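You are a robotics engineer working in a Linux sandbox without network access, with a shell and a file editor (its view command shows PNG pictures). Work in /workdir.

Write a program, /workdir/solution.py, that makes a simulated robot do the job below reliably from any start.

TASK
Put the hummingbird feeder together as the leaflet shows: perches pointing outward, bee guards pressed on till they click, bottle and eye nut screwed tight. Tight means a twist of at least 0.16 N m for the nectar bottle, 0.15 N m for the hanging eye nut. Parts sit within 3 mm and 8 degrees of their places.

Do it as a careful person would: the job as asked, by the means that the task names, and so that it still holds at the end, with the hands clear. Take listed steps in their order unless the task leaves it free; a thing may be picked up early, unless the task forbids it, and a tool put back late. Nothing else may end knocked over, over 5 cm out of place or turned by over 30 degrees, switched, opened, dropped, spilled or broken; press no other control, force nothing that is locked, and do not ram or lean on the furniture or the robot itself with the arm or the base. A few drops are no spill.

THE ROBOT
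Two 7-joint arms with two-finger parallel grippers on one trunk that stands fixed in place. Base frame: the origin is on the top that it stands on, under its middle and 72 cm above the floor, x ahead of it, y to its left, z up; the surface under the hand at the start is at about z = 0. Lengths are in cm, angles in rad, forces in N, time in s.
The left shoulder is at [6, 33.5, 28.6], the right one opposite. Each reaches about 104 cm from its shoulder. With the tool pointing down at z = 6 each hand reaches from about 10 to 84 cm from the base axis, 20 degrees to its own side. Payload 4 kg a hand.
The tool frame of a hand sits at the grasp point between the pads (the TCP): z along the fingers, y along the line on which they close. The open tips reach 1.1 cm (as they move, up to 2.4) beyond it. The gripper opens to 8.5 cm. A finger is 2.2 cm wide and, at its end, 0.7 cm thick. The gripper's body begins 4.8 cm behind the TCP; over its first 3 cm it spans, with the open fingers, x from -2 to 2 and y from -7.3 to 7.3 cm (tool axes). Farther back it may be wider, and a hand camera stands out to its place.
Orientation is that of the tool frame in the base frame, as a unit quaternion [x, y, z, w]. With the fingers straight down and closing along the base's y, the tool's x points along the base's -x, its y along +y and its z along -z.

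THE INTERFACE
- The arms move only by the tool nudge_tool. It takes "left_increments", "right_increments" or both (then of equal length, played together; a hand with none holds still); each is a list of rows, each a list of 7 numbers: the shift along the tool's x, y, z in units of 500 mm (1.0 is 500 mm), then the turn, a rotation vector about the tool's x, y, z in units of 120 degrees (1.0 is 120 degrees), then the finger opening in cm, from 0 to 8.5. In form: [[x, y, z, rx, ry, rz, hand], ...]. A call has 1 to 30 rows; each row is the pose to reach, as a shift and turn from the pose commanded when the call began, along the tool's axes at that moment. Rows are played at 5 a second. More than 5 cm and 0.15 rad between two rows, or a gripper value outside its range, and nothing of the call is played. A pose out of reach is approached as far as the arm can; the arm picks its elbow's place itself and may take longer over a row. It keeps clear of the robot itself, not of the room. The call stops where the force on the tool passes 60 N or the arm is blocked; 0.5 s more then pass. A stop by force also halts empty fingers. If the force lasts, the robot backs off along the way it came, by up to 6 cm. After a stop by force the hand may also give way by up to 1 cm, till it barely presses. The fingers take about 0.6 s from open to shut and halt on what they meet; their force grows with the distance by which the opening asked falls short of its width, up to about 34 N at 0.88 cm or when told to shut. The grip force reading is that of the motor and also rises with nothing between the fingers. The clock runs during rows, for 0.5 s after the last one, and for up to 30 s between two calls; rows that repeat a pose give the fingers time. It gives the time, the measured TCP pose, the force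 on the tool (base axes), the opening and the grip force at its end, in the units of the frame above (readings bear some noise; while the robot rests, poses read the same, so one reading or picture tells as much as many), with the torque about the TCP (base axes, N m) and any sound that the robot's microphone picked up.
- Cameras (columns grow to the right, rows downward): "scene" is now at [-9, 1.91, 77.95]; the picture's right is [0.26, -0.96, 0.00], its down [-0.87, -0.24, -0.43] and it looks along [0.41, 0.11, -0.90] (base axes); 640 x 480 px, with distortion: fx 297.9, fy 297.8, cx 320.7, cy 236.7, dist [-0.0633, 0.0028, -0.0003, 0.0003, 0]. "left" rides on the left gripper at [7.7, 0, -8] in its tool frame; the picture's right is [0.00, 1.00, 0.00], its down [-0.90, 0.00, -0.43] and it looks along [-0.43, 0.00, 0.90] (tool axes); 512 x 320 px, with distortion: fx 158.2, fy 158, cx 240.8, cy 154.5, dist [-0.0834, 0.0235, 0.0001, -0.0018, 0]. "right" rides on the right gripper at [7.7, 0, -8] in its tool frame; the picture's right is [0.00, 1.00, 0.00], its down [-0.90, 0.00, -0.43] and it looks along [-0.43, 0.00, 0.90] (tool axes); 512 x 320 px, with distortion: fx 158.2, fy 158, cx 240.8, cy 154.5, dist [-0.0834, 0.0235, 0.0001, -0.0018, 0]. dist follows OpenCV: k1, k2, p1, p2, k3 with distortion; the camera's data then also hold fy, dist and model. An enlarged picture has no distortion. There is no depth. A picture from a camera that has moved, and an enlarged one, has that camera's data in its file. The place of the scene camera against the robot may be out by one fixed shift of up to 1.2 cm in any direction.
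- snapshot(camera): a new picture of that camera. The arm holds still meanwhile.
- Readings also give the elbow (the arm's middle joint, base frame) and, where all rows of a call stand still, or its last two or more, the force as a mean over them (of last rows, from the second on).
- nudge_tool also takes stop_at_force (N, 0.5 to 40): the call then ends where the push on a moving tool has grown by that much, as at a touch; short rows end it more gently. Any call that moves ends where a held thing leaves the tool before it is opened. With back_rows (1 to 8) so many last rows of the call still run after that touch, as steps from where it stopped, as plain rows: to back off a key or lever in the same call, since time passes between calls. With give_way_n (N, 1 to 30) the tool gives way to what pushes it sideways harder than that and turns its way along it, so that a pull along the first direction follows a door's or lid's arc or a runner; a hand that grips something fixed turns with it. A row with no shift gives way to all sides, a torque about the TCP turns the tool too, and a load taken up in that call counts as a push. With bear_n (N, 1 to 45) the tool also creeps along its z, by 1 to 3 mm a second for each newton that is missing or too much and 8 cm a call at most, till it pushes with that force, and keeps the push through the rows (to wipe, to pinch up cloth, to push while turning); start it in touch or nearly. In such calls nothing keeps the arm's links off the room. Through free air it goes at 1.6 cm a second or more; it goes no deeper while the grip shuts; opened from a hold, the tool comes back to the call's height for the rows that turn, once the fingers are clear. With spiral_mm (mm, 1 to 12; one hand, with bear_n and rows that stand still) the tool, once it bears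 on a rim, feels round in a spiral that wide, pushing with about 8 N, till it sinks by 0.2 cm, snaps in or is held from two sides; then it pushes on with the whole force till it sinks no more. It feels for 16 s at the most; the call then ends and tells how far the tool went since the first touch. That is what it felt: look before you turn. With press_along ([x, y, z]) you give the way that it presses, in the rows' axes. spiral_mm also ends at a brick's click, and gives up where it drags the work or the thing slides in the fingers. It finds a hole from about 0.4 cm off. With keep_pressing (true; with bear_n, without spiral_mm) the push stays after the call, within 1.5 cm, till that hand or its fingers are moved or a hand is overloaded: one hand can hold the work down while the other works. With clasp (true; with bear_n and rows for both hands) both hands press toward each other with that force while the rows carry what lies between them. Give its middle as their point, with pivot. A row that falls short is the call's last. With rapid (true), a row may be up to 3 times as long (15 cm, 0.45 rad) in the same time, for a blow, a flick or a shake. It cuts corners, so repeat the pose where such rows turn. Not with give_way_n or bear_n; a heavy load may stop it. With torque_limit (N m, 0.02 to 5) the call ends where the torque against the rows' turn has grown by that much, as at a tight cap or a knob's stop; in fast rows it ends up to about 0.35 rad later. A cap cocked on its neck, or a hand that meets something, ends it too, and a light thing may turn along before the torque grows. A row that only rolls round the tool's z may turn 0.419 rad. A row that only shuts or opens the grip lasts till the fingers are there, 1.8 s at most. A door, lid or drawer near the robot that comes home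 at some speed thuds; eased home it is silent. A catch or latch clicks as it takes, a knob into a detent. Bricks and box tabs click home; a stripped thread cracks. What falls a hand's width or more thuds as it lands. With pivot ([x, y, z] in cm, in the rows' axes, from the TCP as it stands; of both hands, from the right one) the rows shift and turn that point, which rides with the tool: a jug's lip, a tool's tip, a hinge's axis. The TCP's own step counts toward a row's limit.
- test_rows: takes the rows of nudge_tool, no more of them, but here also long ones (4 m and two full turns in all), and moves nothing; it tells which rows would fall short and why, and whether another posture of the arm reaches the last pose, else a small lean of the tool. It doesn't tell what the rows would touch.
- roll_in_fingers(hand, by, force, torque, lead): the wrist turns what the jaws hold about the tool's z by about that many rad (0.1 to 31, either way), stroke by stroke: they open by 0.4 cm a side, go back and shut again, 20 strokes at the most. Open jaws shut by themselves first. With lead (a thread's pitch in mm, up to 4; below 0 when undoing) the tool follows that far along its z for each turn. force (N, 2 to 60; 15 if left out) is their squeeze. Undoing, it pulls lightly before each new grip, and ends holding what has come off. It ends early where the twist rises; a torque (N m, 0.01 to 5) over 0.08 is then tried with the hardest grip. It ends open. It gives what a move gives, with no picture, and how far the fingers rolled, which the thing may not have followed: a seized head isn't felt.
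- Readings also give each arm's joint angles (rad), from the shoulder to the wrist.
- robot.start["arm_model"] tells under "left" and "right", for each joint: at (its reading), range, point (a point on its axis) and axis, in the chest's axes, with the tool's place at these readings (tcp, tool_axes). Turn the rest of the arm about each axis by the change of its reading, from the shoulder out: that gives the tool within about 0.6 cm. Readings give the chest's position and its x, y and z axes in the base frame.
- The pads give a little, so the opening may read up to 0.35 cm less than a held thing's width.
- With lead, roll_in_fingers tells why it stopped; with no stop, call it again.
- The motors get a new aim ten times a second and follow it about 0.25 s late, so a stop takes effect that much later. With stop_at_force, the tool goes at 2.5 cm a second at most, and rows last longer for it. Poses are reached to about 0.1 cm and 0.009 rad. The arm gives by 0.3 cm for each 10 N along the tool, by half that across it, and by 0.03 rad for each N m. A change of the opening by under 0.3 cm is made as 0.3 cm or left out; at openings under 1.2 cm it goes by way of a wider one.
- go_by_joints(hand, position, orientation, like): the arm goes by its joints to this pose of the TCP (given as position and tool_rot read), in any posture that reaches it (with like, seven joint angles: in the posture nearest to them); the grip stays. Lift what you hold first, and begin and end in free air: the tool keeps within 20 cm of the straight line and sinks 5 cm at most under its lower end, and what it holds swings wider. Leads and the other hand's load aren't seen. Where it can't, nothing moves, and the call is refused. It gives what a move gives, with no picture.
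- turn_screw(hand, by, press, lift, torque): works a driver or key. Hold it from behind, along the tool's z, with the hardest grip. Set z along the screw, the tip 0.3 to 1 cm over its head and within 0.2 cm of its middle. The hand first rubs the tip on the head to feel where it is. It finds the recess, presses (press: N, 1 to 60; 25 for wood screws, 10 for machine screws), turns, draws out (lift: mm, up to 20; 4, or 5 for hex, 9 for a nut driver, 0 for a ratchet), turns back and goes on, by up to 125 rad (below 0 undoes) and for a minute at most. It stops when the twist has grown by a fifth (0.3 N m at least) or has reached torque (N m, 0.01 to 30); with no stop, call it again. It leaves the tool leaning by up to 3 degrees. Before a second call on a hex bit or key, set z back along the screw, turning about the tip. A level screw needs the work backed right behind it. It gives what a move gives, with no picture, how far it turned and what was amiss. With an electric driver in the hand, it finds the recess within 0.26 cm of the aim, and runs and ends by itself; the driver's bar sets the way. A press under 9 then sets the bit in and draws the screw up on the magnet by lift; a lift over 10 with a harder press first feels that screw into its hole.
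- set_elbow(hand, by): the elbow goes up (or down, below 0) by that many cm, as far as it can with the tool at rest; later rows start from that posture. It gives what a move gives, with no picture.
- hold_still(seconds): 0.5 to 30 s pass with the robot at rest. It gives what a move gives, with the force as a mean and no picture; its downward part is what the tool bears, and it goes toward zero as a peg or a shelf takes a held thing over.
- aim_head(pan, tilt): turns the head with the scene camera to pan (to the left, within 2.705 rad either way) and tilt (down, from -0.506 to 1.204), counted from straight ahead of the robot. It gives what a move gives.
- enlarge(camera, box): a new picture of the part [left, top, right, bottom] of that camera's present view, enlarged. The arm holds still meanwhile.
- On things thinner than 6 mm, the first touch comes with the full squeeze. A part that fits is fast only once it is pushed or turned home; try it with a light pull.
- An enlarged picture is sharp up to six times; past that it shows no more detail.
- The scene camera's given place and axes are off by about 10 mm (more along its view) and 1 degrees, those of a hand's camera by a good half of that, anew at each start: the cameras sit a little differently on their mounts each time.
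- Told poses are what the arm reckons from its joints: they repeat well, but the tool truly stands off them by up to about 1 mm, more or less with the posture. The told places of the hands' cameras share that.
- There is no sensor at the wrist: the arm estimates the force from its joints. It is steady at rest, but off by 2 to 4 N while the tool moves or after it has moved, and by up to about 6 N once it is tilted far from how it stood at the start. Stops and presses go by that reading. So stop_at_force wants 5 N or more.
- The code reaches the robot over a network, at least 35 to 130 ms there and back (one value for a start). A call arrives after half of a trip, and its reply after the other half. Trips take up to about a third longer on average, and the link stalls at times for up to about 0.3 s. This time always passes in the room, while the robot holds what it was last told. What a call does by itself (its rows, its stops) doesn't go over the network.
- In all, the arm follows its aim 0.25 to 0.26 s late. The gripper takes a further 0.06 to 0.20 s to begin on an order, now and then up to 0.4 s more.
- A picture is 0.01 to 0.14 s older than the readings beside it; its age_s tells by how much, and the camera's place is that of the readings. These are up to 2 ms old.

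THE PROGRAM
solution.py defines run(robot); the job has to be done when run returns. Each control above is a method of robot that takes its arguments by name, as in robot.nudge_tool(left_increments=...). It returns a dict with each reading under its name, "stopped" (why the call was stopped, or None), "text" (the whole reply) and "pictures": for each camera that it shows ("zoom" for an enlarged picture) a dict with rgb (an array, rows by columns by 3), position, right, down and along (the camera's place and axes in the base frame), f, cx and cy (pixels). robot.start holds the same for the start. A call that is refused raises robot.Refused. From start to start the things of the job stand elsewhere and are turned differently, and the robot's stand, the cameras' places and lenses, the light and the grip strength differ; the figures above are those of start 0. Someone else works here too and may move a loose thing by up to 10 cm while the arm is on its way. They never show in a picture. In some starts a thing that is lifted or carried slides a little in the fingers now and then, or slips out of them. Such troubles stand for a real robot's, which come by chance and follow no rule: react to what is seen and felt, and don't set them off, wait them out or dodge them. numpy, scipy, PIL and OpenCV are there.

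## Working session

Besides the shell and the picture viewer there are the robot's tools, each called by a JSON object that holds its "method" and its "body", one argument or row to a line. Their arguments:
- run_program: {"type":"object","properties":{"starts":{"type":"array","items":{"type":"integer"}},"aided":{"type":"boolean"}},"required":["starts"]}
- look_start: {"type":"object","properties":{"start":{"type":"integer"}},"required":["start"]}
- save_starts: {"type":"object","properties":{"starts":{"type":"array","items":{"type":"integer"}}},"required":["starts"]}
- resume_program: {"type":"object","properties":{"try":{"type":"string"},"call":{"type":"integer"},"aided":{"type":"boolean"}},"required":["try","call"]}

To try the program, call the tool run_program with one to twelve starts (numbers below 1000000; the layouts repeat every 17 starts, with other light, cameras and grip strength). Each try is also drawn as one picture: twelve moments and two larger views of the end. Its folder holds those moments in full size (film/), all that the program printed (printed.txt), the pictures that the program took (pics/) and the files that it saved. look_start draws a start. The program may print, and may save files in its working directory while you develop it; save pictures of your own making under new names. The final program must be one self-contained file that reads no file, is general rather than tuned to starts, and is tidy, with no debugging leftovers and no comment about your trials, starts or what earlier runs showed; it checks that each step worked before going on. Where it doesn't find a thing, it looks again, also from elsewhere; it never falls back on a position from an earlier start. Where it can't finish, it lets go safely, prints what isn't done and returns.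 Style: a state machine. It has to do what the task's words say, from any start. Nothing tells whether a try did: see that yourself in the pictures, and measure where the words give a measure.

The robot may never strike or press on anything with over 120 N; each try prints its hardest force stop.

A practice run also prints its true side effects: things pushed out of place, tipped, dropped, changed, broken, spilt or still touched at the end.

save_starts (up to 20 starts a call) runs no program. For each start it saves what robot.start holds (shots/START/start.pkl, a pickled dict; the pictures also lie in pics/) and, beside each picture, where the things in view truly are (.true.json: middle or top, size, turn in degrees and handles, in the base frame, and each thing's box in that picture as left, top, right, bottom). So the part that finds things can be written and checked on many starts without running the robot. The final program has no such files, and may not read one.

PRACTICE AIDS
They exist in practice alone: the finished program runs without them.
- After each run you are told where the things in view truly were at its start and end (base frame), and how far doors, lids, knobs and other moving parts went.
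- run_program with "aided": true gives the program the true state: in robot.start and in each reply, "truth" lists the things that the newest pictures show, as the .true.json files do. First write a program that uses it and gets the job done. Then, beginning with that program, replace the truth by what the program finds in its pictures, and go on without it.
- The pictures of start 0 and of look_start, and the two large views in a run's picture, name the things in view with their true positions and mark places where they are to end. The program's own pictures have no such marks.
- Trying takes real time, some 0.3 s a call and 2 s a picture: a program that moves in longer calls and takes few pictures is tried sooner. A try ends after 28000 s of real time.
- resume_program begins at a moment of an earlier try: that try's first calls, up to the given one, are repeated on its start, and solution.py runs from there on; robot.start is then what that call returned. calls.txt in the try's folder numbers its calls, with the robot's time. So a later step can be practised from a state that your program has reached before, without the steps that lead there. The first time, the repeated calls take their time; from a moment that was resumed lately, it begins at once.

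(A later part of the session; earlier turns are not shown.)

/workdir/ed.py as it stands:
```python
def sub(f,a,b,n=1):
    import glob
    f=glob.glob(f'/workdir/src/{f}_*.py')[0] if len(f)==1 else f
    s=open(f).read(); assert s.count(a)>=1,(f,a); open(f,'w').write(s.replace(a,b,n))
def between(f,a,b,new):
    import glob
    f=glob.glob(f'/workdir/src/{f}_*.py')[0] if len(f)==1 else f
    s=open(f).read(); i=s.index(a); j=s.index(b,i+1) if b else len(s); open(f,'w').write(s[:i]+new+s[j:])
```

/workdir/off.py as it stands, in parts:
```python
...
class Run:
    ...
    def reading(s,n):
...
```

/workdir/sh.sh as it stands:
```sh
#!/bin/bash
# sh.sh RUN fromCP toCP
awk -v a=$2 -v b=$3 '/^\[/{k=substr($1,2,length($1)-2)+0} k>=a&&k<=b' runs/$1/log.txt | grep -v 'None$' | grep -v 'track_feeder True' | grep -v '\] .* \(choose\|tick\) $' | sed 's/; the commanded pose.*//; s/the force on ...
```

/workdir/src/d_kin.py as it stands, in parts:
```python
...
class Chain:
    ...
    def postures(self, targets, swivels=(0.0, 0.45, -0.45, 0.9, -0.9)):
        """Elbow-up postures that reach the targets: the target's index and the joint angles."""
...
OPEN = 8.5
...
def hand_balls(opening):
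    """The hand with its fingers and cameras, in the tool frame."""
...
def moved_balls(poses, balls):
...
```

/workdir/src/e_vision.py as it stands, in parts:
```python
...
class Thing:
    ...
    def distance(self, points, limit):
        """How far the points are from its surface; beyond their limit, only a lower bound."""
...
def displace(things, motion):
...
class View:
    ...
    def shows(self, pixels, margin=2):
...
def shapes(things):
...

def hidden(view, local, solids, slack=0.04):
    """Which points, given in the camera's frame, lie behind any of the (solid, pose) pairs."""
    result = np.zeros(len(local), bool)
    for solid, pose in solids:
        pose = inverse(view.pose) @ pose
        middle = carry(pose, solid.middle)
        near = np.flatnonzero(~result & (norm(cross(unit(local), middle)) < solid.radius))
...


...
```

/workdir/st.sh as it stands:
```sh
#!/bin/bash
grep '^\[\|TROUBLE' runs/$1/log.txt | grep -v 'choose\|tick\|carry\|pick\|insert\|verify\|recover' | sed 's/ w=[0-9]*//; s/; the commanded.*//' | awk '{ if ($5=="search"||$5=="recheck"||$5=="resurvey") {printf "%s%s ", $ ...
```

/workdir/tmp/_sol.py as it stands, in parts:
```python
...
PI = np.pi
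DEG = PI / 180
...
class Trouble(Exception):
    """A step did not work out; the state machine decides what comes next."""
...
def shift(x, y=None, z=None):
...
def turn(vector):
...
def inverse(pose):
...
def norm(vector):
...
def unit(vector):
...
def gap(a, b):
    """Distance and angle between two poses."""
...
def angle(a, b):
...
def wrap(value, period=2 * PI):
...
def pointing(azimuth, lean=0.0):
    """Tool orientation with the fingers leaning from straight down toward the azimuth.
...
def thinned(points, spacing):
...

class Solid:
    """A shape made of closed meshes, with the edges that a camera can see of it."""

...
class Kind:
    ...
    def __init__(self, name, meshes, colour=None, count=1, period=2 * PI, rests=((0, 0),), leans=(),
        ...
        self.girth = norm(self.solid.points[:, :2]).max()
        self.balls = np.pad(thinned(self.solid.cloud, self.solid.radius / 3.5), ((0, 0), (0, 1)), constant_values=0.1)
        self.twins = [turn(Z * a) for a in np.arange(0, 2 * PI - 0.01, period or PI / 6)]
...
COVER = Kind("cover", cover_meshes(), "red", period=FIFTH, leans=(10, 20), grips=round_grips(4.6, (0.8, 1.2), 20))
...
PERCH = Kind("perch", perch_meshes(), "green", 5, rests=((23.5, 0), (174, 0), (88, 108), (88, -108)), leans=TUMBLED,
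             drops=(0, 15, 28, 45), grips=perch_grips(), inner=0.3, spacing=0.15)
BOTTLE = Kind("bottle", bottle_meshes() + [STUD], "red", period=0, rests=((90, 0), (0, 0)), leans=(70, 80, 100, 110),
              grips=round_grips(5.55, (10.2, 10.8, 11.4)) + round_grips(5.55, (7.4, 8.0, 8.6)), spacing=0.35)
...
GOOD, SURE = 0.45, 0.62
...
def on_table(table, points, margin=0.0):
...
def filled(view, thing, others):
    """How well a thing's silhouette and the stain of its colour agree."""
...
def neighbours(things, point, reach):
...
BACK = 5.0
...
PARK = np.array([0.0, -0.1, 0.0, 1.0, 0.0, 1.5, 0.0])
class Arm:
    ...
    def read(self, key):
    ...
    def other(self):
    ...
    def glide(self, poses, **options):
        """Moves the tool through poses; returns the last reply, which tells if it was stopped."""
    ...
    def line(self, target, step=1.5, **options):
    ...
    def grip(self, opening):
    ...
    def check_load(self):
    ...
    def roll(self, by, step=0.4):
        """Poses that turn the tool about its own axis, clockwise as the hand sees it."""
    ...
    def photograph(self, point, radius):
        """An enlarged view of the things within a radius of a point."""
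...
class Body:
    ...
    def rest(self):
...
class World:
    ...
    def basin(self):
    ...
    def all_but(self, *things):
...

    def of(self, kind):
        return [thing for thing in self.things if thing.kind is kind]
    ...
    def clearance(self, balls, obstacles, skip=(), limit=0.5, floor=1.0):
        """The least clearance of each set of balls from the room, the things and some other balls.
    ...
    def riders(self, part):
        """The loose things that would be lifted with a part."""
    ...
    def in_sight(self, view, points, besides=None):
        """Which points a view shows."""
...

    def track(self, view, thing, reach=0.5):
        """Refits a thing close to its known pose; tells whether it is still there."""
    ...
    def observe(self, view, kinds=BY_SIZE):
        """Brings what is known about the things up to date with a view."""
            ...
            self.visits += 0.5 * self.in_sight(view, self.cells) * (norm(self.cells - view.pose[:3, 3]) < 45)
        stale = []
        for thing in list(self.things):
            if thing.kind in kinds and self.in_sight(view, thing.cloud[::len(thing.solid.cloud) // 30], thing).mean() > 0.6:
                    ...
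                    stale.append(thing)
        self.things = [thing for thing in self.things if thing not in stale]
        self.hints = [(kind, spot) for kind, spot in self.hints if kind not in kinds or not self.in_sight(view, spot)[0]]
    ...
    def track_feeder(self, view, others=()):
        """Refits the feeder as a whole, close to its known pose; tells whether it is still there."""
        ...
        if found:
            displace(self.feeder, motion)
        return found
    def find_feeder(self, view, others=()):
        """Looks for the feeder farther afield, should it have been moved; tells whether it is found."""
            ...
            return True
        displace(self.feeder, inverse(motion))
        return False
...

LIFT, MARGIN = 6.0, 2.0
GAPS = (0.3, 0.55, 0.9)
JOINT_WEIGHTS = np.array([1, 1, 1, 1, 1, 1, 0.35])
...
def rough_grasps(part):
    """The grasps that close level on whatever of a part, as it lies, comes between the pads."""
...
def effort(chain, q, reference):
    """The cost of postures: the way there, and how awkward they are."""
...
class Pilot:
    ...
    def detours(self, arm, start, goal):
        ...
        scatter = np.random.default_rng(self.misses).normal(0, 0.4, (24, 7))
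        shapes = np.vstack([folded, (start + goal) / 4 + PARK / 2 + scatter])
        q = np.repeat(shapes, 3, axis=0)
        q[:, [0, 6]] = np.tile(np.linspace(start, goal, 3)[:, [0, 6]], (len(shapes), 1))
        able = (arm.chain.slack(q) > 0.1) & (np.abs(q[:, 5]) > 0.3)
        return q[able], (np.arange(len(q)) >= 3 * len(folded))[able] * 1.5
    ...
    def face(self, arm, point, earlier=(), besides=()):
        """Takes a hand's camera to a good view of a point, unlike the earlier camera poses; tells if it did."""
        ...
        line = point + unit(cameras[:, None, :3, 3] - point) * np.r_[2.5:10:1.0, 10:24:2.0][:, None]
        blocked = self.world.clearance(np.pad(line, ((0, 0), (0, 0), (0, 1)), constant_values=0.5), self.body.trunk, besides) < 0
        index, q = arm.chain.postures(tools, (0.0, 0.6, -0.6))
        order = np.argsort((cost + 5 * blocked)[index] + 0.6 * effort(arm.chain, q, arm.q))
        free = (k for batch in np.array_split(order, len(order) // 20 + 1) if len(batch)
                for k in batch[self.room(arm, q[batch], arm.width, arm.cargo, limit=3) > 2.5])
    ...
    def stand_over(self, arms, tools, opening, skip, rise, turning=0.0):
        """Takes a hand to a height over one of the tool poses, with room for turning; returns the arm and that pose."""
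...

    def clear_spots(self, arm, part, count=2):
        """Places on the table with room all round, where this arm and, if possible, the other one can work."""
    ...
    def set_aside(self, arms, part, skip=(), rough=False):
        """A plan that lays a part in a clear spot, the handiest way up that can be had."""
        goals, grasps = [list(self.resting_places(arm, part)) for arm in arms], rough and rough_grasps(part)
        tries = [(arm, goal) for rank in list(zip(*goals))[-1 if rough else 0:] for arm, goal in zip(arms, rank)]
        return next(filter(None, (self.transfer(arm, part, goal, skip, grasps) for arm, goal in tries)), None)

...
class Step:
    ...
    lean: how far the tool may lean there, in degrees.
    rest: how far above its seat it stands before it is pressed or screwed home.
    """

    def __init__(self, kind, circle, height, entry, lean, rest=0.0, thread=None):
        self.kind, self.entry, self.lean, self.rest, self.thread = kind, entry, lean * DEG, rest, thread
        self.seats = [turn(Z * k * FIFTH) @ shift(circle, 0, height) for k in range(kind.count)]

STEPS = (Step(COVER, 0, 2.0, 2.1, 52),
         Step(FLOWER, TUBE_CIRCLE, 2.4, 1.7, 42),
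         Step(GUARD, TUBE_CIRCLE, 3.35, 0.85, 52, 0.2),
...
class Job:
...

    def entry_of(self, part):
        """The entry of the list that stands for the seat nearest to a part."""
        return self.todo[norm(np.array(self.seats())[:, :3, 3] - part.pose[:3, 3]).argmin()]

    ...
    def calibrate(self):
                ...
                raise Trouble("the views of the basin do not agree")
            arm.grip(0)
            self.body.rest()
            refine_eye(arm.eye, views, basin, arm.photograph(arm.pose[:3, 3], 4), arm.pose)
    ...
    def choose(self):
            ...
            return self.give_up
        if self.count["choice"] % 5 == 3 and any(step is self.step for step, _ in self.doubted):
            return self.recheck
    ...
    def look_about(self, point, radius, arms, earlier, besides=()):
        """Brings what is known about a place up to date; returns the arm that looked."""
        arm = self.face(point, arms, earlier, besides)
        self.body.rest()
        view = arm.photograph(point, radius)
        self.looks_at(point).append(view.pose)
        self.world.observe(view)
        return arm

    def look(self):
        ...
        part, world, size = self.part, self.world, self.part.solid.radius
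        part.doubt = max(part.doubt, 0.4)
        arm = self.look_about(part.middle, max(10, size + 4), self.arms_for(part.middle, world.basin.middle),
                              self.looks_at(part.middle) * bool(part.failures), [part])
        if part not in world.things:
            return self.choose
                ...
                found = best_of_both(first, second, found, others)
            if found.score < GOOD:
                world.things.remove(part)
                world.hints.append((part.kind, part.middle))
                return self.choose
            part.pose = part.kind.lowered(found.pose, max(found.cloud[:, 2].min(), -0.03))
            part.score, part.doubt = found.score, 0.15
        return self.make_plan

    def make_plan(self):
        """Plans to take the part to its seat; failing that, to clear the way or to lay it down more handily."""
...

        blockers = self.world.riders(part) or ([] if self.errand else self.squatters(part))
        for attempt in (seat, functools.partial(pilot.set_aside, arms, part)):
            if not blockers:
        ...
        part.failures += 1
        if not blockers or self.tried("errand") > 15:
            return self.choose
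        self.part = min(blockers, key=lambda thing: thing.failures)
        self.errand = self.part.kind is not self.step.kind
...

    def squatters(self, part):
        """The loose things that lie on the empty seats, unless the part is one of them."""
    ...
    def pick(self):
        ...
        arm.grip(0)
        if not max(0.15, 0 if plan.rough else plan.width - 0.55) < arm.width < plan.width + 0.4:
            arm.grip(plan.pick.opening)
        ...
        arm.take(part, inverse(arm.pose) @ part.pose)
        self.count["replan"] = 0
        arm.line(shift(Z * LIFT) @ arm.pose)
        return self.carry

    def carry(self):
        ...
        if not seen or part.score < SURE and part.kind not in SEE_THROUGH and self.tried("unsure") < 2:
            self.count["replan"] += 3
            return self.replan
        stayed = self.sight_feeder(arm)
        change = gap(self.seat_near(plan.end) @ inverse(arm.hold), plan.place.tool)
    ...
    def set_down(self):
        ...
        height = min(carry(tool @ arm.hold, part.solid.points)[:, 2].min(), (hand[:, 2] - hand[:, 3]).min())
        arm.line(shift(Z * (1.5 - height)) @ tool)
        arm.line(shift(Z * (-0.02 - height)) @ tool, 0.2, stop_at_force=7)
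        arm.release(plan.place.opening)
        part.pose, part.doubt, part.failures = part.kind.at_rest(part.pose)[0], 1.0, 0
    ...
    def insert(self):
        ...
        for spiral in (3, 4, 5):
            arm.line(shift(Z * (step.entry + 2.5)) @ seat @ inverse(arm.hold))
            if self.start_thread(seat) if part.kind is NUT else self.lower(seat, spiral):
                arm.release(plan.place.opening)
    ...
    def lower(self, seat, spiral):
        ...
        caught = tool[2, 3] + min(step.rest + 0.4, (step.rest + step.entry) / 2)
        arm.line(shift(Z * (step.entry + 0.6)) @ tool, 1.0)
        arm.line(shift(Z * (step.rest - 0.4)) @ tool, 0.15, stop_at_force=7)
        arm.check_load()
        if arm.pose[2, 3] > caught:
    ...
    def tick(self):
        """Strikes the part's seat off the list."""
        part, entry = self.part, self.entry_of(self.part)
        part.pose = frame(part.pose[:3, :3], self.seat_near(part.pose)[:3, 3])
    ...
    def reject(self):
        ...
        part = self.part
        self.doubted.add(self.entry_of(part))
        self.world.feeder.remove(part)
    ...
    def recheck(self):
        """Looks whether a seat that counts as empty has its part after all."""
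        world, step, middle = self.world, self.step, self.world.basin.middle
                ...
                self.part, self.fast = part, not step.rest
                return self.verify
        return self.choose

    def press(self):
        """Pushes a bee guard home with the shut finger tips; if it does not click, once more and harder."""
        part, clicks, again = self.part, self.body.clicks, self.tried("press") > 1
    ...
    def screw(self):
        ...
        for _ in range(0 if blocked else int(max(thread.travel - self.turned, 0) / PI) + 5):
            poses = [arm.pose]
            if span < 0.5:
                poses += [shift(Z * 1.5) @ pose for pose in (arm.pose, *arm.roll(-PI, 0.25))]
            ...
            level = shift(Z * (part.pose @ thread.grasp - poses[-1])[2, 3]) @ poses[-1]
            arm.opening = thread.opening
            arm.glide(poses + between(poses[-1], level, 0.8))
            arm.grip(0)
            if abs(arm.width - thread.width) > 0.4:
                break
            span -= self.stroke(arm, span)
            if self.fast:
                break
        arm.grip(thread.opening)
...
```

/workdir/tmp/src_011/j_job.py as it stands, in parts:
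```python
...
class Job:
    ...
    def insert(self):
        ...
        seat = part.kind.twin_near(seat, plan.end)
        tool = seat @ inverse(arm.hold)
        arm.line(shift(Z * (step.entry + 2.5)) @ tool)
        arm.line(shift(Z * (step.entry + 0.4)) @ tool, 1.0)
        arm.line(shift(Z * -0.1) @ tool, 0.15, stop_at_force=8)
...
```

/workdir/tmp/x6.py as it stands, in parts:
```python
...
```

View /workdir/tmp/a.png

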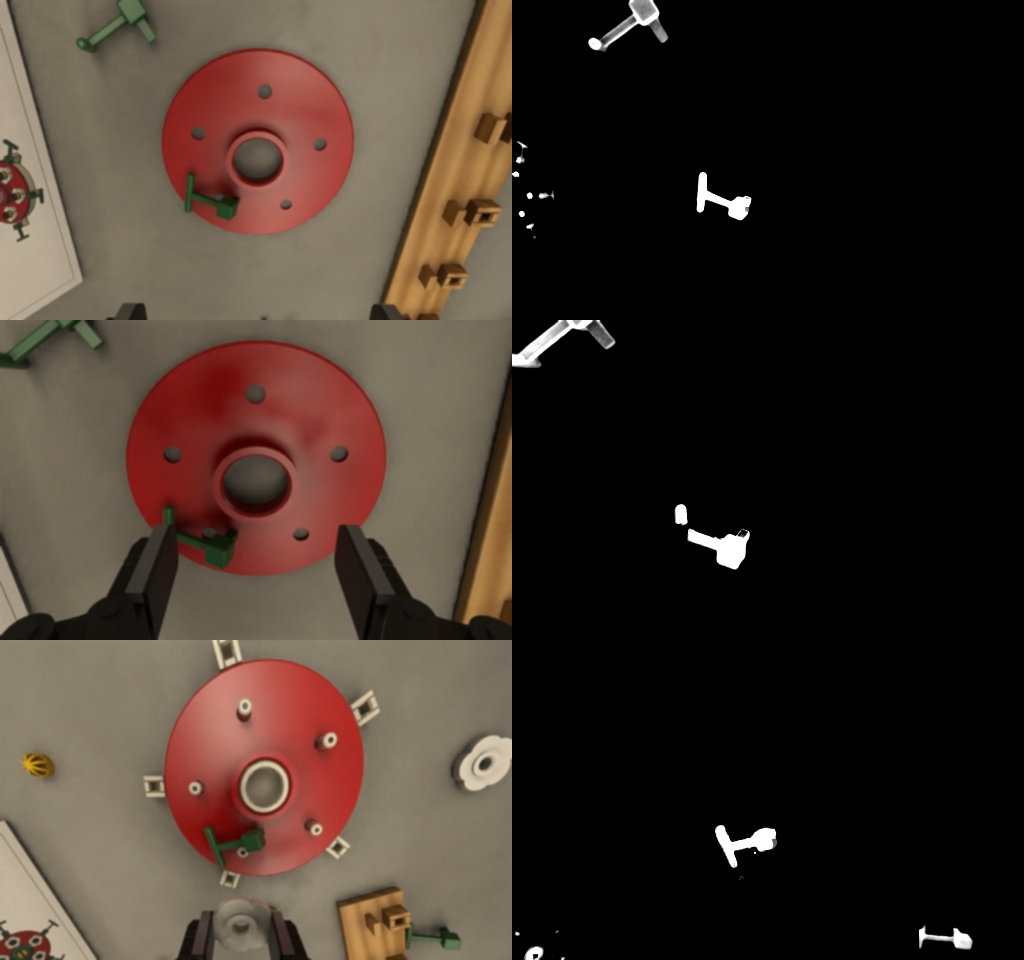

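```bash
cd /workdir && cat > tmp/e3.py <<'E'
exec(open('ed.py').read())
# ---- hidden takes a camera pose
sub('e','''def hidden(view, local, solids, slack=0.04):
    """Which points, given in the camera's frame, lie behind any of the (solid, pose) pairs."""''','''def hidden(camera, local, solids, slack=0.04):
    """Which points, given in the frame of a camera's pose, lie behind any of the (solid, pose) pairs."""''')
sub('e','''        pose = inverse(view.pose) @ pose
        middle''','''        pose = inverse(camera) @ pose
        middle''')
sub('e','hidden(view, ','hidden(view.pose, ',9)
sub('h','hidden(view, ','hidden(view.pose, ',9)
# ---- route
sub('i','''        q[:, [0, 6]] = np.tile(np.linspace(start, goal, 3)[:, [0, 6]], (len(shapes), 1))
''','''        along = np.clip(np.linspace(start, goal, 3), arm.chain.low + 0.15, arm.chain.high - 0.15)
        q[:, [0, 6]] = np.tile(along[:, [0, 6]], (len(shapes), 1))
''')
# ---- line of sight
sub('i','''        blocked = self.world.clearance(np.pad(line, ((0, 0), (0, 0), (0, 1)), constant_values=0.5), self.body.trunk, besides) < 0
        index, q = arm.chain.postures(tools, (0.0, 0.6, -0.6))
        order = np.argsort((cost + 5 * blocked)[index] + 0.6 * effort(arm.chain, q, arm.q))
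''','''        cost += 3 * (self.world.clearance(as_balls(line, 0.5), self.body.trunk, besides) < 0)
        for spot in point + 0.9 * np.array([X, -X, Y, -Y]):
            cost += 2 * hidden(shift(spot), cameras[:, :3, 3] - spot, shapes(self.world.all_but(*besides)))
        index, q = arm.chain.postures(tools, (0.0, 0.6, -0.6))
        order = np.argsort(cost[index] + 0.6 * effort(arm.chain, q, arm.q))
''')
sub('i','''        shapes = np.vstack([folded, (start + goal) / 4 + PARK / 2 + scatter])
        q = np.repeat(shapes, 3, axis=0)''','''        stances = np.vstack([folded, (start + goal) / 4 + PARK / 2 + scatter])
        q = np.repeat(stances, 3, axis=0)''')
sub('i','(len(shapes), 1)','(len(stances), 1)')
sub('b','''class Solid:''','''def as_balls(points, radius):
    """Balls (x, y, z, radius) about points."""
    return np.concatenate([points, np.full_like(points[..., :1], radius)], -1)


class Solid:''')
sub('c','np.pad(thinned(self.solid.cloud, self.solid.radius / 3.5), ((0, 0), (0, 1)), constant_values=0.1)','as_balls(thinned(self.solid.cloud, self.solid.radius / 3.5), 0.1)')
# ---- things aboard
sub('h','''    def of(self, kind):''','''    def is_aboard(self, thing):
        """Whether a loose thing lies on the feeder."""
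        return norm((thing.middle - self.basin.middle)[:2]) < COVER.girth

    def move_feeder(self, motion):
        displace(self.feeder + [thing for thing in self.loose if self.is_aboard(thing)], motion)

    def of(self, kind):''')
sub('h','displace(self.feeder, motion)','self.move_feeder(motion)',9)
sub('h','displace(self.feeder, inverse(motion))','self.move_feeder(inverse(motion))')
sub('h','''        self.move_feeder(motion)
        if self.track_feeder(view, others):
            return True
        self.move_feeder(inverse(motion))
        return False
''','''        poses = {thing: thing.pose for thing in self.all_but()}
        self.move_feeder(motion)
        if self.track_feeder(view, others):
            return True
        for thing, pose in poses.items():
            thing.pose = pose
        return False
''')
sub('j','''        arm = self.face(point, arms, earlier, besides)
        self.body.rest()
        view = arm.photograph(point, radius)
''','''        arm = self.face(point, arms, earlier, besides)
        self.body.rest()
        if norm((point - self.world.basin.middle)[:2]) < 13:
            self.world.find_feeder(arm.photograph(self.world.basin.middle, 14))
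        view = arm.photograph(point, radius)
''')
between('j','''        part.doubt = max(part.doubt, 0.4)
''','''        if part not in world.things:''','''        part.doubt, earlier = max(part.doubt, 0.4), self.looks_at(part.middle)
        arm = self.look_about(part.middle, max(10, size + 4), self.arms_for(part.middle, world.basin.middle),
                              earlier if part.failures or len(earlier) > 1 else (), [part])
''')
sub('j','''            if found.score < GOOD:
                world.things.remove(part)
                world.hints.append((part.kind, part.middle))
                return self.choose
''','''            if found.score < GOOD:
                part.failures += 1
                if part.failures > 2 or world.shows(first, part):
                    world.things.remove(part)
                    world.hints.append((part.kind, part.middle))
                return self.choose
''')
sub('j','''            part.score, part.doubt = found.score, 0.15
        return self.make_plan
''','''            part.score, part.doubt = found.score, 0.15
        home = not self.errand and gap(self.seat_near(part.pose), part.pose)[0] < self.step.rest + 0.4
        return self.recheck if home and self.tried("home") < 3 else self.make_plan
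''')
sub('h','''    def track(self, view, thing, reach=0.5):''','''    def shows(self, view, thing):
        """Whether a view should show most of a thing."""
        return self.in_sight(view, thing.cloud[::len(thing.solid.cloud) // 30], thing).mean() > 0.6

    def track(self, view, thing, reach=0.5):''')
between('h','''        stale = []
''','''        self.things = [thing for thing in self.things if thing not in stale]''','''        stale = [thing for thing in self.things if thing.kind in kinds and self.shows(view, thing)
                 and (thing.doubt > 0.3 or filled(view, thing, self.all_but(thing)) < 0.5)]
''')
sub('j','self.count["choice"] % 5 == 3 and','self.count["choice"] % 4 == 2 and')
sub('j','''                return self.verify
        return self.choose

    def press''','''                return self.verify
        world.observe(arm.photograph(world.basin.middle, 11))
        return self.choose

    def press''')
sub('j','''        """Looks whether a seat that counts as empty has its part after all."""''','''        """Looks whether a seat that counts as empty has its part after all, or something else on it."""''')
sub('j','''        self.count["replan"] += 3
        raise Trouble(f"the {part.kind.name} does not go onto its seat")''','''        self.count["replan"] += 3
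        self.doubted.add(self.entry_of(seat))
        raise Trouble(f"the {part.kind.name} does not go onto its seat")''')
sub('j','''    def entry_of(self, part):
        """The entry of the list that stands for the seat nearest to a part."""
        return self.todo[norm(np.array(self.seats())[:, :3, 3] - part.pose[:3, 3]).argmin()]''','''    def entry_of(self, pose):
        """The entry of the list that stands for the seat nearest to a pose."""
        return self.todo[norm((self.seats() - pose)[:, :3, 3]).argmin()]''')
sub('j','self.entry_of(self.part)','self.entry_of(self.part.pose)')
sub('j','self.entry_of(part))','self.entry_of(part.pose))')
# ---- grips
sub('j','''        if not max(0.15, 0 if plan.rough else plan.width - 0.55) < arm.width < plan.width + 0.4:''','''        aboard = self.world.is_aboard(part)
        share = 0.6 if aboard else 0.0 if plan.rough else 1.0 if plan.goal.step else 0.6
        if not max(0.15, min(share * plan.width, plan.width - 0.55)) < arm.width < plan.width + 0.4:''')
sub('j','''        aboard = self.world.is_aboard(part)
        share = 0.6 if aboard else''','''        share = 0.6 if self.world.is_aboard(part) else''')
sub('j','''        self.count["replan"] = 0
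        arm.line(shift(Z * LIFT)''','''        self.count["replan"] = 0
        self.looks_at(part.middle).clear()
        arm.line(shift(Z * LIFT)''')
sub('j','''        arm.line(shift(Z * (1.5 - height)) @ tool)
        arm.line(shift(Z * (-0.02 - height)) @ tool, 0.2, stop_at_force=7)
''','''        if not arm.line(shift(Z * (1.5 - height)) @ tool, 0.5, stop_at_force=12)["stopped"]:
            arm.line(shift(Z * (-0.02 - height)) @ tool, 0.2, stop_at_force=7)
''')
sub('j','''        arm.line(shift(Z * (step.entry + 0.6)) @ tool, 1.0)
''','''        arm.line(shift(Z * (step.entry + 0.6)) @ tool, 1.0)
        arm.check_load()
''')
# ---- aim beside the tube
sub('j','''            arm.line(shift(Z * (step.entry + 2.5)) @ seat @ inverse(arm.hold))
''','''            tool = seat @ inverse(arm.hold)
            arm.line(shift(Z * (step.entry + 2.5) - step.aside * unit(tool[:3, 0] * (1, 1, 0))) @ tool)
''')
sub('j','''    rest: how far above its seat it stands before it is pressed or screwed home.
''','''    rest: how far above its seat it stands before it is pressed or screwed home.
    aside: how far beside the seat it is held at first, so as not to hide that from the camera.
''')
sub('j','''rest=0.0, thread=None):
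        self.kind, self.entry, self.lean, self.rest, self.thread = kind, entry, lean * DEG, rest, thread
''','''rest=0.0, thread=None, aside=0.0):
        self.kind, self.entry, self.lean = kind, entry, lean * DEG
        self.rest, self.thread, self.aside = rest, thread, aside
''')
sub('j','2.4, 1.7, 42)','2.4, 1.7, 42, aside=1.1)')
# ---- screw
between('j','''            poses = [arm.pose]
''','''            arm.grip(0)
            if abs(arm.width''','''            arm.opening = thread.opening
            if span < 0.5:
                arm.glide([arm.pose] + [shift(Z * 1.5) @ pose for pose in (arm.pose, *arm.roll(-PI, 0.25))])
                span += PI
            else:
                arm.grip(thread.opening)
            arm.line(shift(Z * (part.pose @ thread.grasp - arm.pose)[2, 3]) @ arm.pose, 0.8)
''')
# ---- sweep
sub('i','''    def clear_spots(self''','''    def sweeps(self, part):
        """Strokes that would push a part into the open, the best first: the tool's pose and the direction."""
        world, cloud, strokes = self.world, part.cloud - part.middle, []
        hand, others = hand_balls(SWEEP_OPENING), neighbours(self.world.all_but(part), part.middle, SWEEP + 4)
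        bottom, top = cloud[:, 2].min(), cloud[:, 2].max()
        for azimuth in np.arange(16) * PI / 8:
            way = turn(Z * azimuth)[:3, 0]
            path = np.arange(0.5, SWEEP + 0.1, 0.5)[:, None, None] * way + part.middle
            points = path + thinned(cloud, part.solid.radius / 6) + 0.25 * Z
            jam = sum(np.mean(other.distance(points.reshape(-1, 3), 0.3) < 0.15) for other in others)
            if not on_table(world.table, path[-1, 0], 6):
                continue
            for spin, lean in itertools.product(np.arange(4) * PI / 2, np.array([0, -25, 25]) * DEG):
                balls = moved_balls(pointing(azimuth + spin, lean), hand)
                for share in np.arange(0.15, 0.8, 0.1):
                    rise = bottom + share * (top - bottom) - (balls[:, 2] - balls[:, 3]).min()
                    front = balls[balls[:, 2] - balls[:, 3] + rise < top]
                    back = (front[:, :3] @ way + front[:, 3]).max() - (cloud @ way).min() + 0.15
                    tool = shift(part.middle + rise * Z - back * way) @ pointing(azimuth + spin, lean)
                    strokes.append((12 * jam + share + 0.4 * abs(lean), tool, way))
        strokes.sort(key=lambda stroke: stroke[0])
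        for _, tool, way in strokes[:len(strokes) // 2]:
            poses = np.array([shift(way * length) @ tool for length in np.arange(0, SWEEP + 0.1, 0.5)])
            if all(world.clearance(moved_balls(some, hand), self.body.trunk, [part], 0.1).min() > -0.03
                   for some in (poses[:1], poses[1:])):
                yield tool, way

    def clear_spots(self''')
sub('i','''GAPS = (0.3''','''SWEEP, SWEEP_OPENING = 6.0, 0.6
GAPS = (0.3''')
sub('j','''        blockers = self.world.riders(part) or ([] if self.errand else self.squatters(part))
''','''        if part.failures >= (2 if self.world.is_aboard(part) else 5) and self.can_sweep(part) and self.tried("stuck") % 2:
            return self.sweep
        blockers = self.world.riders(part) or ([] if self.errand else self.squatters(part))
''')
sub('j','''    def squatters(self, part):''','''    def can_sweep(self, part):
        """Whether a part lies loose, rather than in a socket or on a peg."""
        seats = np.array([self.world.basin.pose @ step.seats[k] for step, k in SEATS if step.kind is part.kind])
        standing = part.kind in (PERCH, BOTTLE) and part.pose[2, 2] > 0.96
        return not standing and norm((seats - part.pose)[:, :2, 3]).min() > 0.7

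    def sweep(self):
        """Pushes a part that cannot be gripped where it lies into the open, with the finger tips."""
        part, strokes = self.part, list(itertools.islice(self.pilot.sweeps(self.part), 6))
        if not strokes:
            part.failures += 1
            return self.choose
        tools = [tool for tool, _ in strokes]
        arm, tool = self.pilot.stand_over(self.arms_for(part.middle), tools, SWEEP_OPENING, [part], 4)
        way = next(way for start, way in strokes if start is tool)
        arm.line(shift(Z * 1.5) @ tool)
        if not arm.line(tool, 0.2, stop_at_force=7)["stopped"]:
            arm.line(shift(way * SWEEP) @ tool, 0.3, stop_at_force=9)
        arm.line(shift(Z * BACK - 0.3 * way) @ arm.pose)
        spot = part.middle * (1, 1, 0) + way * SWEEP + Z
        self.world.things.remove(part)
        self.world.hints += [(part.kind, part.middle), (part.kind, spot)]
        self.look_about(spot, 14, [arm, arm.other], ())
        return self.choose

    def squatters(self, part):''')
E
python tmp/e3.py && python build.py tmp/x6.py && tail -3 runs/016_start63/log.txt | cut -c1-150; ./sh.sh 016_start72 105 140 | head -70
```

```text
3057 lines
   997 track_feeder True [ 0.16 -0.2  -0.03 -0.14  0.11 -0.91] s [0.51 0.37]
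LIMIT
[242] #997 t=1878 cpu=385 w=5627 end 
[106] #401 t=763 cpu=180 look bee guard [ 3.61 13.7  -0.01] tilt 0 s 0.67
[107] #406 t=772 cpu=182 make_plan bee guard [ 3.79 13.6   0.01] tilt 0 s 0.78
   transfer right seat 0  0.78 lean 0>0 w 1.7 open 3.5 3.5 to [49.75 -8.8   3.33] tilt 0
[108] #406 t=772 cpu=183 pick 
   410 track True [ 0.02 -0.01 -0.01 -0.08  1.14 -0.43] z -0.01 s 0.83
[109] #414 t=786 cpu=183 carry 
[110] #416 t=792 cpu=184 recover 
[112] #421 t=805 cpu=185 look bee guard [57.12 -7.77  2.34] tilt 0 s 0.74
[113] #428 t=820 cpu=195 make_plan bee guard [56.82 -7.3   3.76] tilt 126 s 0.66
[115] #428 t=820 cpu=211 look bee guard [30.68 -2.2   0.  ] tilt 0 s 0.75
[116] #432 t=847 cpu=213 make_plan bee guard [30.61 -2.61 -0.02] tilt 0 s 0.79
   transfer right seat 0  0.86 lean 0>0 w 1.7 open 3.5 3.5 to [55.21 -9.63  3.32] tilt 0
[117] #432 t=847 cpu=214 pick 
   436 track True [ 0.   -0.03  0.02  0.48 -0.18  0.07] z -0.01 s 0.84
[118] #440 t=861 cpu=214 carry 
   444 measure_load True [-0.15 -0.05 -0.09  0.05 -2.59 -0.03] s 0.84 w 1.67 y -0.02
[119] #445 t=866 cpu=216 insert 
   448 measure_load True [-0.02  0.01  0.03 -0.37  0.35 -0.14] s 0.80 w 1.67 y -0.02
    local [-0.02  0.    0.05] 0.77 0.76
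    release at [-0.01  0.01  0.17]
[120] #452 t=877 cpu=217 verify 
   455 seated True [ 0.06 -0.06 -0.02  0.04 -0.13 -0.65] s 0.85 seen 1.00
[121] #455 t=878 cpu=219 press 
   461 nudge_tool  {'heard': 'snap'}
[124] #463 t=892 cpu=220 look bee guard [ 6.29 21.74  0.  ] tilt 0 s 0.69
[125] #467 t=899 cpu=222 make_plan bee guard [ 6.23 21.79 -0.  ] tilt 0 s 0.80
   transfer right seat 0  1.17 lean 0>0 w 1.7 open 3.5 3.5 to [50.05 -8.75  3.36] tilt 0
[126] #467 t=899 cpu=223 pick 
   472 track True [-0.04  0.01  0.06  0.03 -0.2  -0.16] z 0.05 s 0.85
[127] #476 t=915 cpu=223 carry 
   480 measure_load True [-0.2  -0.02 -0.02  0.07 -3.51  0.18] s 0.79 w 1.67 y -0.04
[128] #481 t=933 cpu=227 insert 
   484 measure_load True [-0.02 -0.    0.02  0.04 -0.33  0.1 ] s 0.76 w 1.67 y -0.04
    local [-0.01 -0.    0.01] 0.72 0.71
    release at [0.05 0.07 0.15]
[129] #488 t=945 cpu=228 verify 
   491 seated True [-0.02 -0.06 -0.01 -0.33 -0.18 -0.48] s 0.86 seen 1.00
[130] #491 t=946 cpu=230 press 
   497 nudge_tool  {'heard': 'snap'}
[133] #499 t=960 cpu=231 look bee guard [56.82 -7.3   3.76] tilt 126 s 0.66
[134] #506 t=976 cpu=242 make_plan bee guard [57.04 -7.31  3.71] tilt 127 s 0.63
[136] #506 t=976 cpu=256 search 
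[138] #510 t=1008 cpu=257 look bee guard [57.04 -7.31  3.71] tilt 127 s 0.63
[139] #517 t=1026 cpu=269 make_plan bee guard [57.14 -7.4   3.16] tilt 9 s 0.46
   transfer right seat 0  0.71 lean 3>10 w 1.7 open 3.5 3.5 to [49.23 -3.38  3.35] tilt 0
[140] #517 t=1026 cpu=270 pick 
   522 track False [0. 0. 0. 0. 0. 0.] z 3.03 s 0.46
```

```bash
cd /workdir && cat > tmp/e4.py <<'E'
exec(open('ed.py').read())
between('i','''    def sweeps(self, part):''','''    def clear_spots(self''','''    def sweep_costs(self, part):
        """For directions to push a part in: what it would run into, and how cramped it would lie then."""
        world, points = self.world, thinned(part.cloud, part.solid.radius / 6) + 0.25 * Z
        others = neighbours(world.all_but(part), part.middle, SWEEP + 4)
        for azimuth in np.arange(16) * PI / 8:
            moves = np.outer(np.arange(0.5, SWEEP + 0.1, 0.5), turn(Z * azimuth)[:3, 0])
            path, end = (moves[:, None] + points).reshape(-1, 3), part.middle + moves[-1]
            if on_table(world.table, end, 6):
                jam = sum(np.mean(other.distance(path, 0.3) < 0.15) for other in others)
                room = world.clearance(as_balls(end[None, None], 0), self.body.trunk, [part], 6, floor=99)[0]
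                yield azimuth, 12 * jam - 0.06 * room

    def sweeps(self, part):
        """Strokes that would push a part into the open, the best first: the tool's pose and the direction."""
        cloud, hand, strokes = part.cloud - part.middle, hand_balls(SWEEP_OPENING), []
        bottom, top = cloud[:, 2].min(), cloud[:, 2].max()
        attitudes = list(itertools.product(np.arange(4) * PI / 2, np.array([0, -25, 25]) * DEG))
        for (azimuth, cost), (spin, lean) in itertools.product(self.sweep_costs(part), attitudes):
            way, attitude = turn(Z * azimuth)[:3, 0], pointing(azimuth + spin, lean)
            balls = moved_balls(attitude, hand)
            lows, fronts = balls[:, 2] - balls[:, 3], balls[:, :3] @ way + balls[:, 3]
            for share in np.arange(0.15, 0.8, 0.1):
                rise = bottom + share * (top - bottom) - lows.min()
                back = fronts[lows + rise < top].max() - (cloud @ way).min() + 0.15
                strokes.append((cost + share + 0.4 * abs(lean), shift(part.middle + rise * Z - back * way) @ attitude, way))
        strokes.sort(key=lambda stroke: stroke[0])
        for _, tool, way in strokes[:len(strokes) // 2]:
            poses = np.array([shift(way * length) @ tool for length in np.arange(0, SWEEP + 0.1, 0.5)])
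            if all(self.world.clearance(moved_balls(some, hand), self.body.trunk, [part], 0.1).min() > -0.03
                   for some in (poses[:1], poses[1:])):
                yield tool, way

''')
sub('j','''        if not blockers or self.tried("errand") > 15:
            return self.choose
''','''        if not blockers or self.tried("errand") > 15:
            return self.sweep if part.failures > 1 and self.can_sweep(part) else self.choose
''')
E
python tmp/e4.py; cat > tmp/u12.py <<'E'
exec(open('off.py').read())
for a in sys.argv[1:]:
    run,cp=a.split(':'); R=Run(run); j=R.cp(int(cp)); D.job=j; n=R.cps[int(cp)][0]; j.body.reading.update(R.reading(n)); p=j.part
    B=j.world.basin.pose; out=np.arctan2(*(p.middle-B[:3,3])[1::-1])
    print(a,R.cps[int(cp)][1],p.kind.name,att(inverse(B)@p.pose),'r',norm((p.middle-B[:3,3])[:2]).round(1),'z',p.cloud[:,2].min().round(2),p.cloud[:,2].max().round(2),j.can_sweep(p))
    t=time.time(); print(' costs',[(round(wrap(az-out)/DEG),round(c,2)) for az,c in j.pilot.sweep_costs(p)])
    S=list(itertools.islice(j.pilot.sweeps(p),6)); print(' t',round(time.time()-t,1))
    for tool,way in S:
        b=moved_balls(tool,hand_balls(0.6)); print('  way',round(wrap(np.arctan2(way[1],way[0])-out)/DEG),'tip z',(b[:,2]-b[:,3]).min().round(2),'lean',round(angle(tool[:3,2],-Z)/DEG),'y.way',(tool[:3,1]@way).round(1))
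E
./st.sh 016_start66 | sed -n 8,32p | cut -c1-120; OMP_NUM_THREADS=1 python tmp/u12.py 016_start72:113 016_start72:134 016_start66:38 016_start66:68
```

```text
[10] #68 t=182 cpu=68 set_down 
[12] #72 t=188 cpu=68 look cover [41.95 40.23  0.  ] tilt 0 s 0.87
[13] #77 t=202 cpu=70 make_plan cover [41.9  40.25 -0.  ] tilt 0 s 0.91
[20] #101 t=245 cpu=79 look flower [ 35.8  -11.98   0.  ] tilt 0 s 0.82
[21] #105 t=253 cpu=81 make_plan flower [ 35.76 -11.94   0.05] tilt 0 s 0.84
[28] #128 t=287 cpu=87 look flower [29.06 32.68  1.48] tilt 60 s 0.48
[30] #131 t=297 cpu=89 look flower [  6.49 -25.31   0.  ] tilt 0 s 0.85
[31] #135 t=306 cpu=91 make_plan flower [  6.27 -24.84   0.03] tilt 0 s 0.81
TROUBLE the flower slipped out of the fingers
[37] #157 t=352 cpu=97 look flower [23.29  6.42  2.38] tilt 0 s 0.86
[38] #164 t=366 cpu=107 make_plan flower [23.77  6.42  3.85] tilt 158 s 0.70
TROUBLE the grip on the flower is not as planned
[42] #175 t=401 cpu=110 look flower [23.87  6.47  3.79] tilt 159 s 0.63
[44] #178 t=407 cpu=112 look flower [20.64  2.32  2.37] tilt 1 s 0.67
[45] #185 t=424 cpu=123 make_plan flower [20.58  2.31  2.49] tilt 1 s 0.73
TROUBLE the fingers did not get to the flower
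[49] #192 t=440 cpu=125 look flower [12.78  1.68  2.06] tilt 94 s 0.46
[51] #195 t=444 cpu=127 look flower [55.16 -3.53  1.48] tilt 60 s 0.53
[53] #198 t=452 cpu=129 look flower [17.68 46.06 -0.  ] tilt 0 s 0.66
[55] #203 t=470 cpu=133 look flower [20.59  2.32  2.45] tilt 0 s 0.72
[56] #210 t=492 cpu=145 make_plan flower [20.52  2.41  2.51] tilt 0 s 0.72
[59] #223 t=514 cpu=151 replan 
[65] #237 t=534 cpu=154 look flower [18.25  6.59  2.38] tilt 0 s 0.50
[67] #241 t=539 cpu=157 look flower [21.66  5.27  2.35] tilt 0 s 0.77
[68] #248 t=556 cpu=169 make_plan flower [21.8   5.39  3.44] tilt 179 s 0.74
016_start72:113 make_plan bee guard [ 3.42 -2.43  3.79] tilt 126 r 4.9 z 2.5 4.45 True
 costs [(27, np.float64(-0.2)), (50, np.float64(0.1)), (72, np.float64(1.0)), (95, np.float64(2.63)), (117, np.float64(3.23)), (140, np.float64(2.03)), (162, np.float64(2.22)), (-175, np.float64(1.36)), (-153, np.float64(2.15)), (-130, np.float64(1.76)), (-108, np.float64(2.33)), (-85, np.float64(1.65)), (-63, np.float64(0.5)), (-40, np.float64(-0.1)), (-18, np.float64(-0.21)), (5, np.float64(-0.22))]
 t 0.9
  way 5 tip z 3.57 lean 0 y.way 0.0
  way 5 tip z 3.57 lean 0 y.way -1.0
  way 5 tip z 3.57 lean 0 y.way -0.0
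  way 5 tip z 3.57 lean 0 y.way 1.0
  way -18 tip z 3.57 lean 0 y.way 0.0
  way -18 tip z 3.57 lean 0 y.way -1.0
016_start72:134 make_plan bee guard [ 3.2  -2.48  3.71] tilt 127 r 4.7 z 2.44 4.39 True
 costs [(29, np.float64(-0.19)), (51, np.float64(0.15)), (74, np.float64(1.15)), (96, np.float64(2.99)), (119, np.float64(2.99)), (141, np.float64(1.91)), (164, np.float64(2.27)), (-174, np.float64(1.93)), (-151, np.float64(2.43)), (-129, np.float64(2.48)), (-106, np.float64(3.65)), (-84, np.float64(2.39)), (-61, np.float64(1.02)), (-39, np.float64(0.15)), (-16, np.float64(-0.2)), (6, np.float64(-0.21))]
 t 1.0
  way 6 tip z 3.52 lean 0 y.way 0.0
  way 6 tip z 3.52 lean 0 y.way -1.0
  way 6 tip z 3.52 lean 0 y.way -0.0
  way 6 tip z 3.52 lean 0 y.way 1.0
  way -16 tip z 3.52 lean 0 y.way 0.0
  way -16 tip z 3.52 lean 0 y.way -1.0
016_start66:38 make_plan flower [ 3.3  -2.23  3.82] tilt 158 r 3.8 z 2.33 4.44 True
 costs [(15, np.float64(-0.1)), (38, np.float64(-0.06)), (60, np.float64(0.08)), (83, np.float64(0.2)), (105, np.float64(0.23)), (128, np.float64(0.4)), (150, np.float64(1.01)), (173, np.float64(1.52)), (-165, np.float64(1.62)), (-142, np.float64(1.32)), (-120, np.float64(1.34)), (-97, np.float64(1.46)), (-75, np.float64(0.9)), (-52, np.float64(0.32)), (-30, np.float64(0.04)), (-7, np.float64(-0.06))]
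 t 1.0
  way 15 tip z 3.7 lean 0 y.way 0.0
  way 15 tip z 3.7 lean 0 y.way -1.0
  way 15 tip z 3.7 lean 0 y.way -0.0
  way 15 tip z 3.7 lean 0 y.way 1.0
  way -7 tip z 3.7 lean 0 y.way 0.0
  way -7 tip z 3.7 lean 0 y.way -1.0
016_start66:68 make_plan flower [-3.89 -0.43  3.44] tilt 179 r 3.9 z 2.51 3.46 True
 costs [(18, np.float64(-0.05)), (40, np.float64(0.08)), (63, np.float64(0.25)), (85, np.float64(0.29)), (108, np.float64(0.57)), (130, np.float64(1.59)), (153, np.float64(2.15)), (175, np.float64(2.57)), (-162, np.float64(2.24)), (-140, np.float64(2.04)), (-117, np.float64(1.99)), (-95, np.float64(1.77)), (-72, np.float64(1.24)), (-50, np.float64(0.46)), (-27, np.float64(0.05)), (-5, np.float64(-0.07))]
 t 1.7
```

```bash
cd /workdir && python - <<'E'
exec(open('ed.py').read())
sub('i','SWEEP, SWEEP_OPENING = 6.0, 0.6','SWEEP = 6.0')
sub('i','LIFT, MARGIN = 6.0, 2.0\nSWEEP = 6.0','LIFT, SWEEP, MARGIN = 6.0, 6.0, 2.0')
sub('i','hand_balls(SWEEP_OPENING)','hand_balls(0)')
sub('j','SWEEP_OPENING','0')
sub('i','itertools.product(np.arange(4) * PI / 2, np.array([0, -25, 25]) * DEG)','itertools.product(np.arange(8) * PI / 4, np.array([0, -25, 25]) * DEG)')
sub('i','cost + share + 0.4 * abs(lean),','cost + share + 0.4 * abs(lean) + 0.3 * abs(wrap(spin - PI / 2, PI)),')
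sub('j','''        arm.line(shift(Z * BACK - 0.3 * way) @ arm.pose)
''','''        arm.line(shift(Z * BACK - 0.3 * way) @ arm.pose)
        arm.grip(OPEN)
''')
E
sed -i 's/hand_balls(0.6)/hand_balls(0)/; s/print(. costs.*$/pass/' tmp/u12.py; OMP_NUM_THREADS=1 python tmp/u12.py 016_start72:113 016_start66:38 016_start66:68; ./sh.sh 016_start66 68 80 | head -30
```

```text
016_start72:113 make_plan bee guard [ 3.42 -2.43  3.79] tilt 126 r 4.9 z 2.5 4.45 True
 t 0.8
  way 5 tip z 3.57 lean 0 y.way -1.0
  way 5 tip z 3.57 lean 0 y.way 1.0
  way -18 tip z 3.57 lean 0 y.way -1.0
  way -18 tip z 3.57 lean 0 y.way 1.0
  way 27 tip z 3.57 lean 0 y.way -1.0
  way 27 tip z 3.57 lean 0 y.way 1.0
016_start66:38 make_plan flower [ 3.3  -2.23  3.82] tilt 158 r 3.8 z 2.33 4.44 True
 t 0.8
  way 15 tip z 3.7 lean 0 y.way -1.0
  way 15 tip z 3.7 lean 0 y.way 1.0
  way -7 tip z 3.7 lean 0 y.way -1.0
  way -7 tip z 3.7 lean 0 y.way 1.0
  way 38 tip z 3.7 lean 0 y.way -1.0
  way 38 tip z 3.7 lean 0 y.way 1.0
016_start66:68 make_plan flower [-3.89 -0.43  3.44] tilt 179 r 3.9 z 2.51 3.46 True
 t 3.2
[68] #248 t=556 cpu=169 make_plan flower [21.8   5.39  3.44] tilt 179 s 0.74
   transfer left aside 0  1.03 lean 50>50 w 3.6 open 5.4 5.4 to [38.07 11.99  0.9 ] tilt 180
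[69] #248 t=556 cpu=171 pick 
   252 track True [ 0.    0.03 -0.07  0.85 -0.03  0.05] z 2.47 s 0.79
TROUBLE the grip on the flower is not as planned
[70] #257 t=586 cpu=172 recover 
[72] #257 t=586 cpu=172 look flower [21.8   5.42  3.37] tilt 180 s 0.79
[73] #264 t=610 cpu=186 make_plan flower [21.35  6.93  3.4 ] tilt 180 s 0.66
   transfer left aside 0  1.10 lean 60>58 w 3.6 open 5.4 5.4 to [46.89  0.35  4.2 ] tilt 62
[74] #264 t=610 cpu=187 pick 
   269 track True [-0.02  0.05 -0.05  0.72 -0.22  0.41] z 2.44 s 0.74
TROUBLE the grip on the flower is not as planned
[75] #274 t=642 cpu=188 recover 
[77] #274 t=642 cpu=188 look flower [23.9   0.86  3.97] tilt 58 s 0.46
[79] #277 t=645 cpu=190 look flower [28.52 34.66 -0.  ] tilt 0 s 0.63
```

```bash
cd /workdir && python - <<'E'
exec(open('ed.py').read())
sub('i','''        """A plan that lays a part in a clear spot, the handiest way up that can be had."""
        goals, grasps = [list(self.resting_places(arm, part)) for arm in arms], rough and rough_grasps(part)
        tries = [(arm, goal) for rank in list(zip(*goals))[-1 if rough else 0:] for arm, goal in zip(arms, rank)]
''','''        """A plan that lays a part in a clear spot: the handiest way up that can be had, or as it is if it is hard to grip."""
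        ranks = list(zip(*(self.resting_places(arm, part) for arm in arms)))
        if rough or self.world.is_aboard(part):
            ranks = ranks[-1:]
        grasps = rough and rough_grasps(part)
        tries = [(arm, goal) for rank in ranks for arm, goal in zip(arms, rank)]
''')
E
cat > tmp/u13.py <<'E'
exec(open('off.py').read())
for a in sys.argv[1:]:
    run,cp=a.split(':'); R=Run(run); j=R.cp(int(cp)); D.job=j; n=R.cps[int(cp)][0]; j.body.reading.update(R.reading(n)); p=j.part
    print(a,j.make_plan().__name__, j.plan and (inverse(j.world.basin.pose)@j.plan.pick.tool)[:3,[1,3]].T)
E
OMP_NUM_THREADS=1 python tmp/u13.py 016_start66:38 016_start66:45 016_start66:68 016_start66:73; python tmp/c1.py 016_start66 250 257
```

```text
   transfer left seat 0  3.55 None
   transfer right seat 0  0.01 None
   transfer left seat 16  0.01 None
   transfer right seat 16  0.01 None
   transfer left aside 0  0.62 lean 22>0 w 3.6 open 5.4 5.4 to [47.03  0.06  0.9 ] tilt 180
016_start66:38 pick [[-0.96 -0.17  0.22]
 [ 3.75 -1.81  5.68]]
   transfer right seat 0  0.56 lean 1>0 w 3.6 open 4.2 5.4 to [24.34  8.99  2.43] tilt 0
016_start66:45 pick [[ 0.2  -0.98  0.01]
 [-1.34 -5.18  4.97]]
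   transfer left seat 0  0.01 None
   transfer right seat 0  0.01 None
   transfer left seat 14  0.01 None
   transfer right seat 14  0.01 None
   transfer left aside 0  0.73 lean 50>50 w 3.6 open 5.4 5.4 to [38.07 11.99  0.9 ] tilt 180
016_start66:68 pick [[ 0.71 -0.7  -0.02]
 [-4.69 -1.15  5.09]]
   transfer left seat 0  0.01 None
   transfer right seat 0  0.01 None
   transfer left seat 16  0.01 None
   transfer right seat 16  0.00 None
   transfer left aside 0  0.67 lean 0>0 w 3.6 open 4.7 5.4 to [46.93 -0.01  0.9 ] tilt 180
016_start66:73 pick [[-0.74  0.67  0.01]
 [-3.13 -1.84  4.99]]
250 go_by t577.1    [26.33  7.23  8.3 ] ax [-40.57 -17.3 ] F [ 0.6 -1.6 -1.1] T [-0.14  0.01 -0.27] w 5.4 
251 hold_ t578.1    [ 47.32 -32.92  67.16] ax [38.88  0.07] F [ 3.   0.6 -0.3] T [-0.08  0.23 -0.09] w 4.25 
252 enlarge
253 nudge t579.5 2 op5.4  [24.63  6.52  6.6 ] ax [-40.69 -16.91] F [2.  0.2 0.5] T [-0.15 -0.03 -0.18] w 5.4 
254 nudge t581.9 9 op5.4 {'stop_at_force': 9} [22.87  5.75  5.01] ax [-40.69 -16.67] F [ 2.8  0.  -0.1] T [-0.03  0.11 -0.14] w 5.4 
255 nudge t583.4 1 op0.0  [22.88  5.75  5.36] ax [-40.69 -16.67] F [3.5 0.7 7.2] T [-0.24  0.26 -0.07] w 2.71 
256 nudge t585.0 1 op5.4  [22.86  5.77  5.39] ax [-40.69 -16.73] F [ 2.4 -1.2  1.2] T [-0.08  0.06 -0.13] w 5.35 
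257 nudge t586.5 4 op5.4  [26.3   7.17  7.87] ax [-40.35 -16.78] F [1.8 0.7 0.5] T [-0.2   0.02 -0.06] w 5.4 
```

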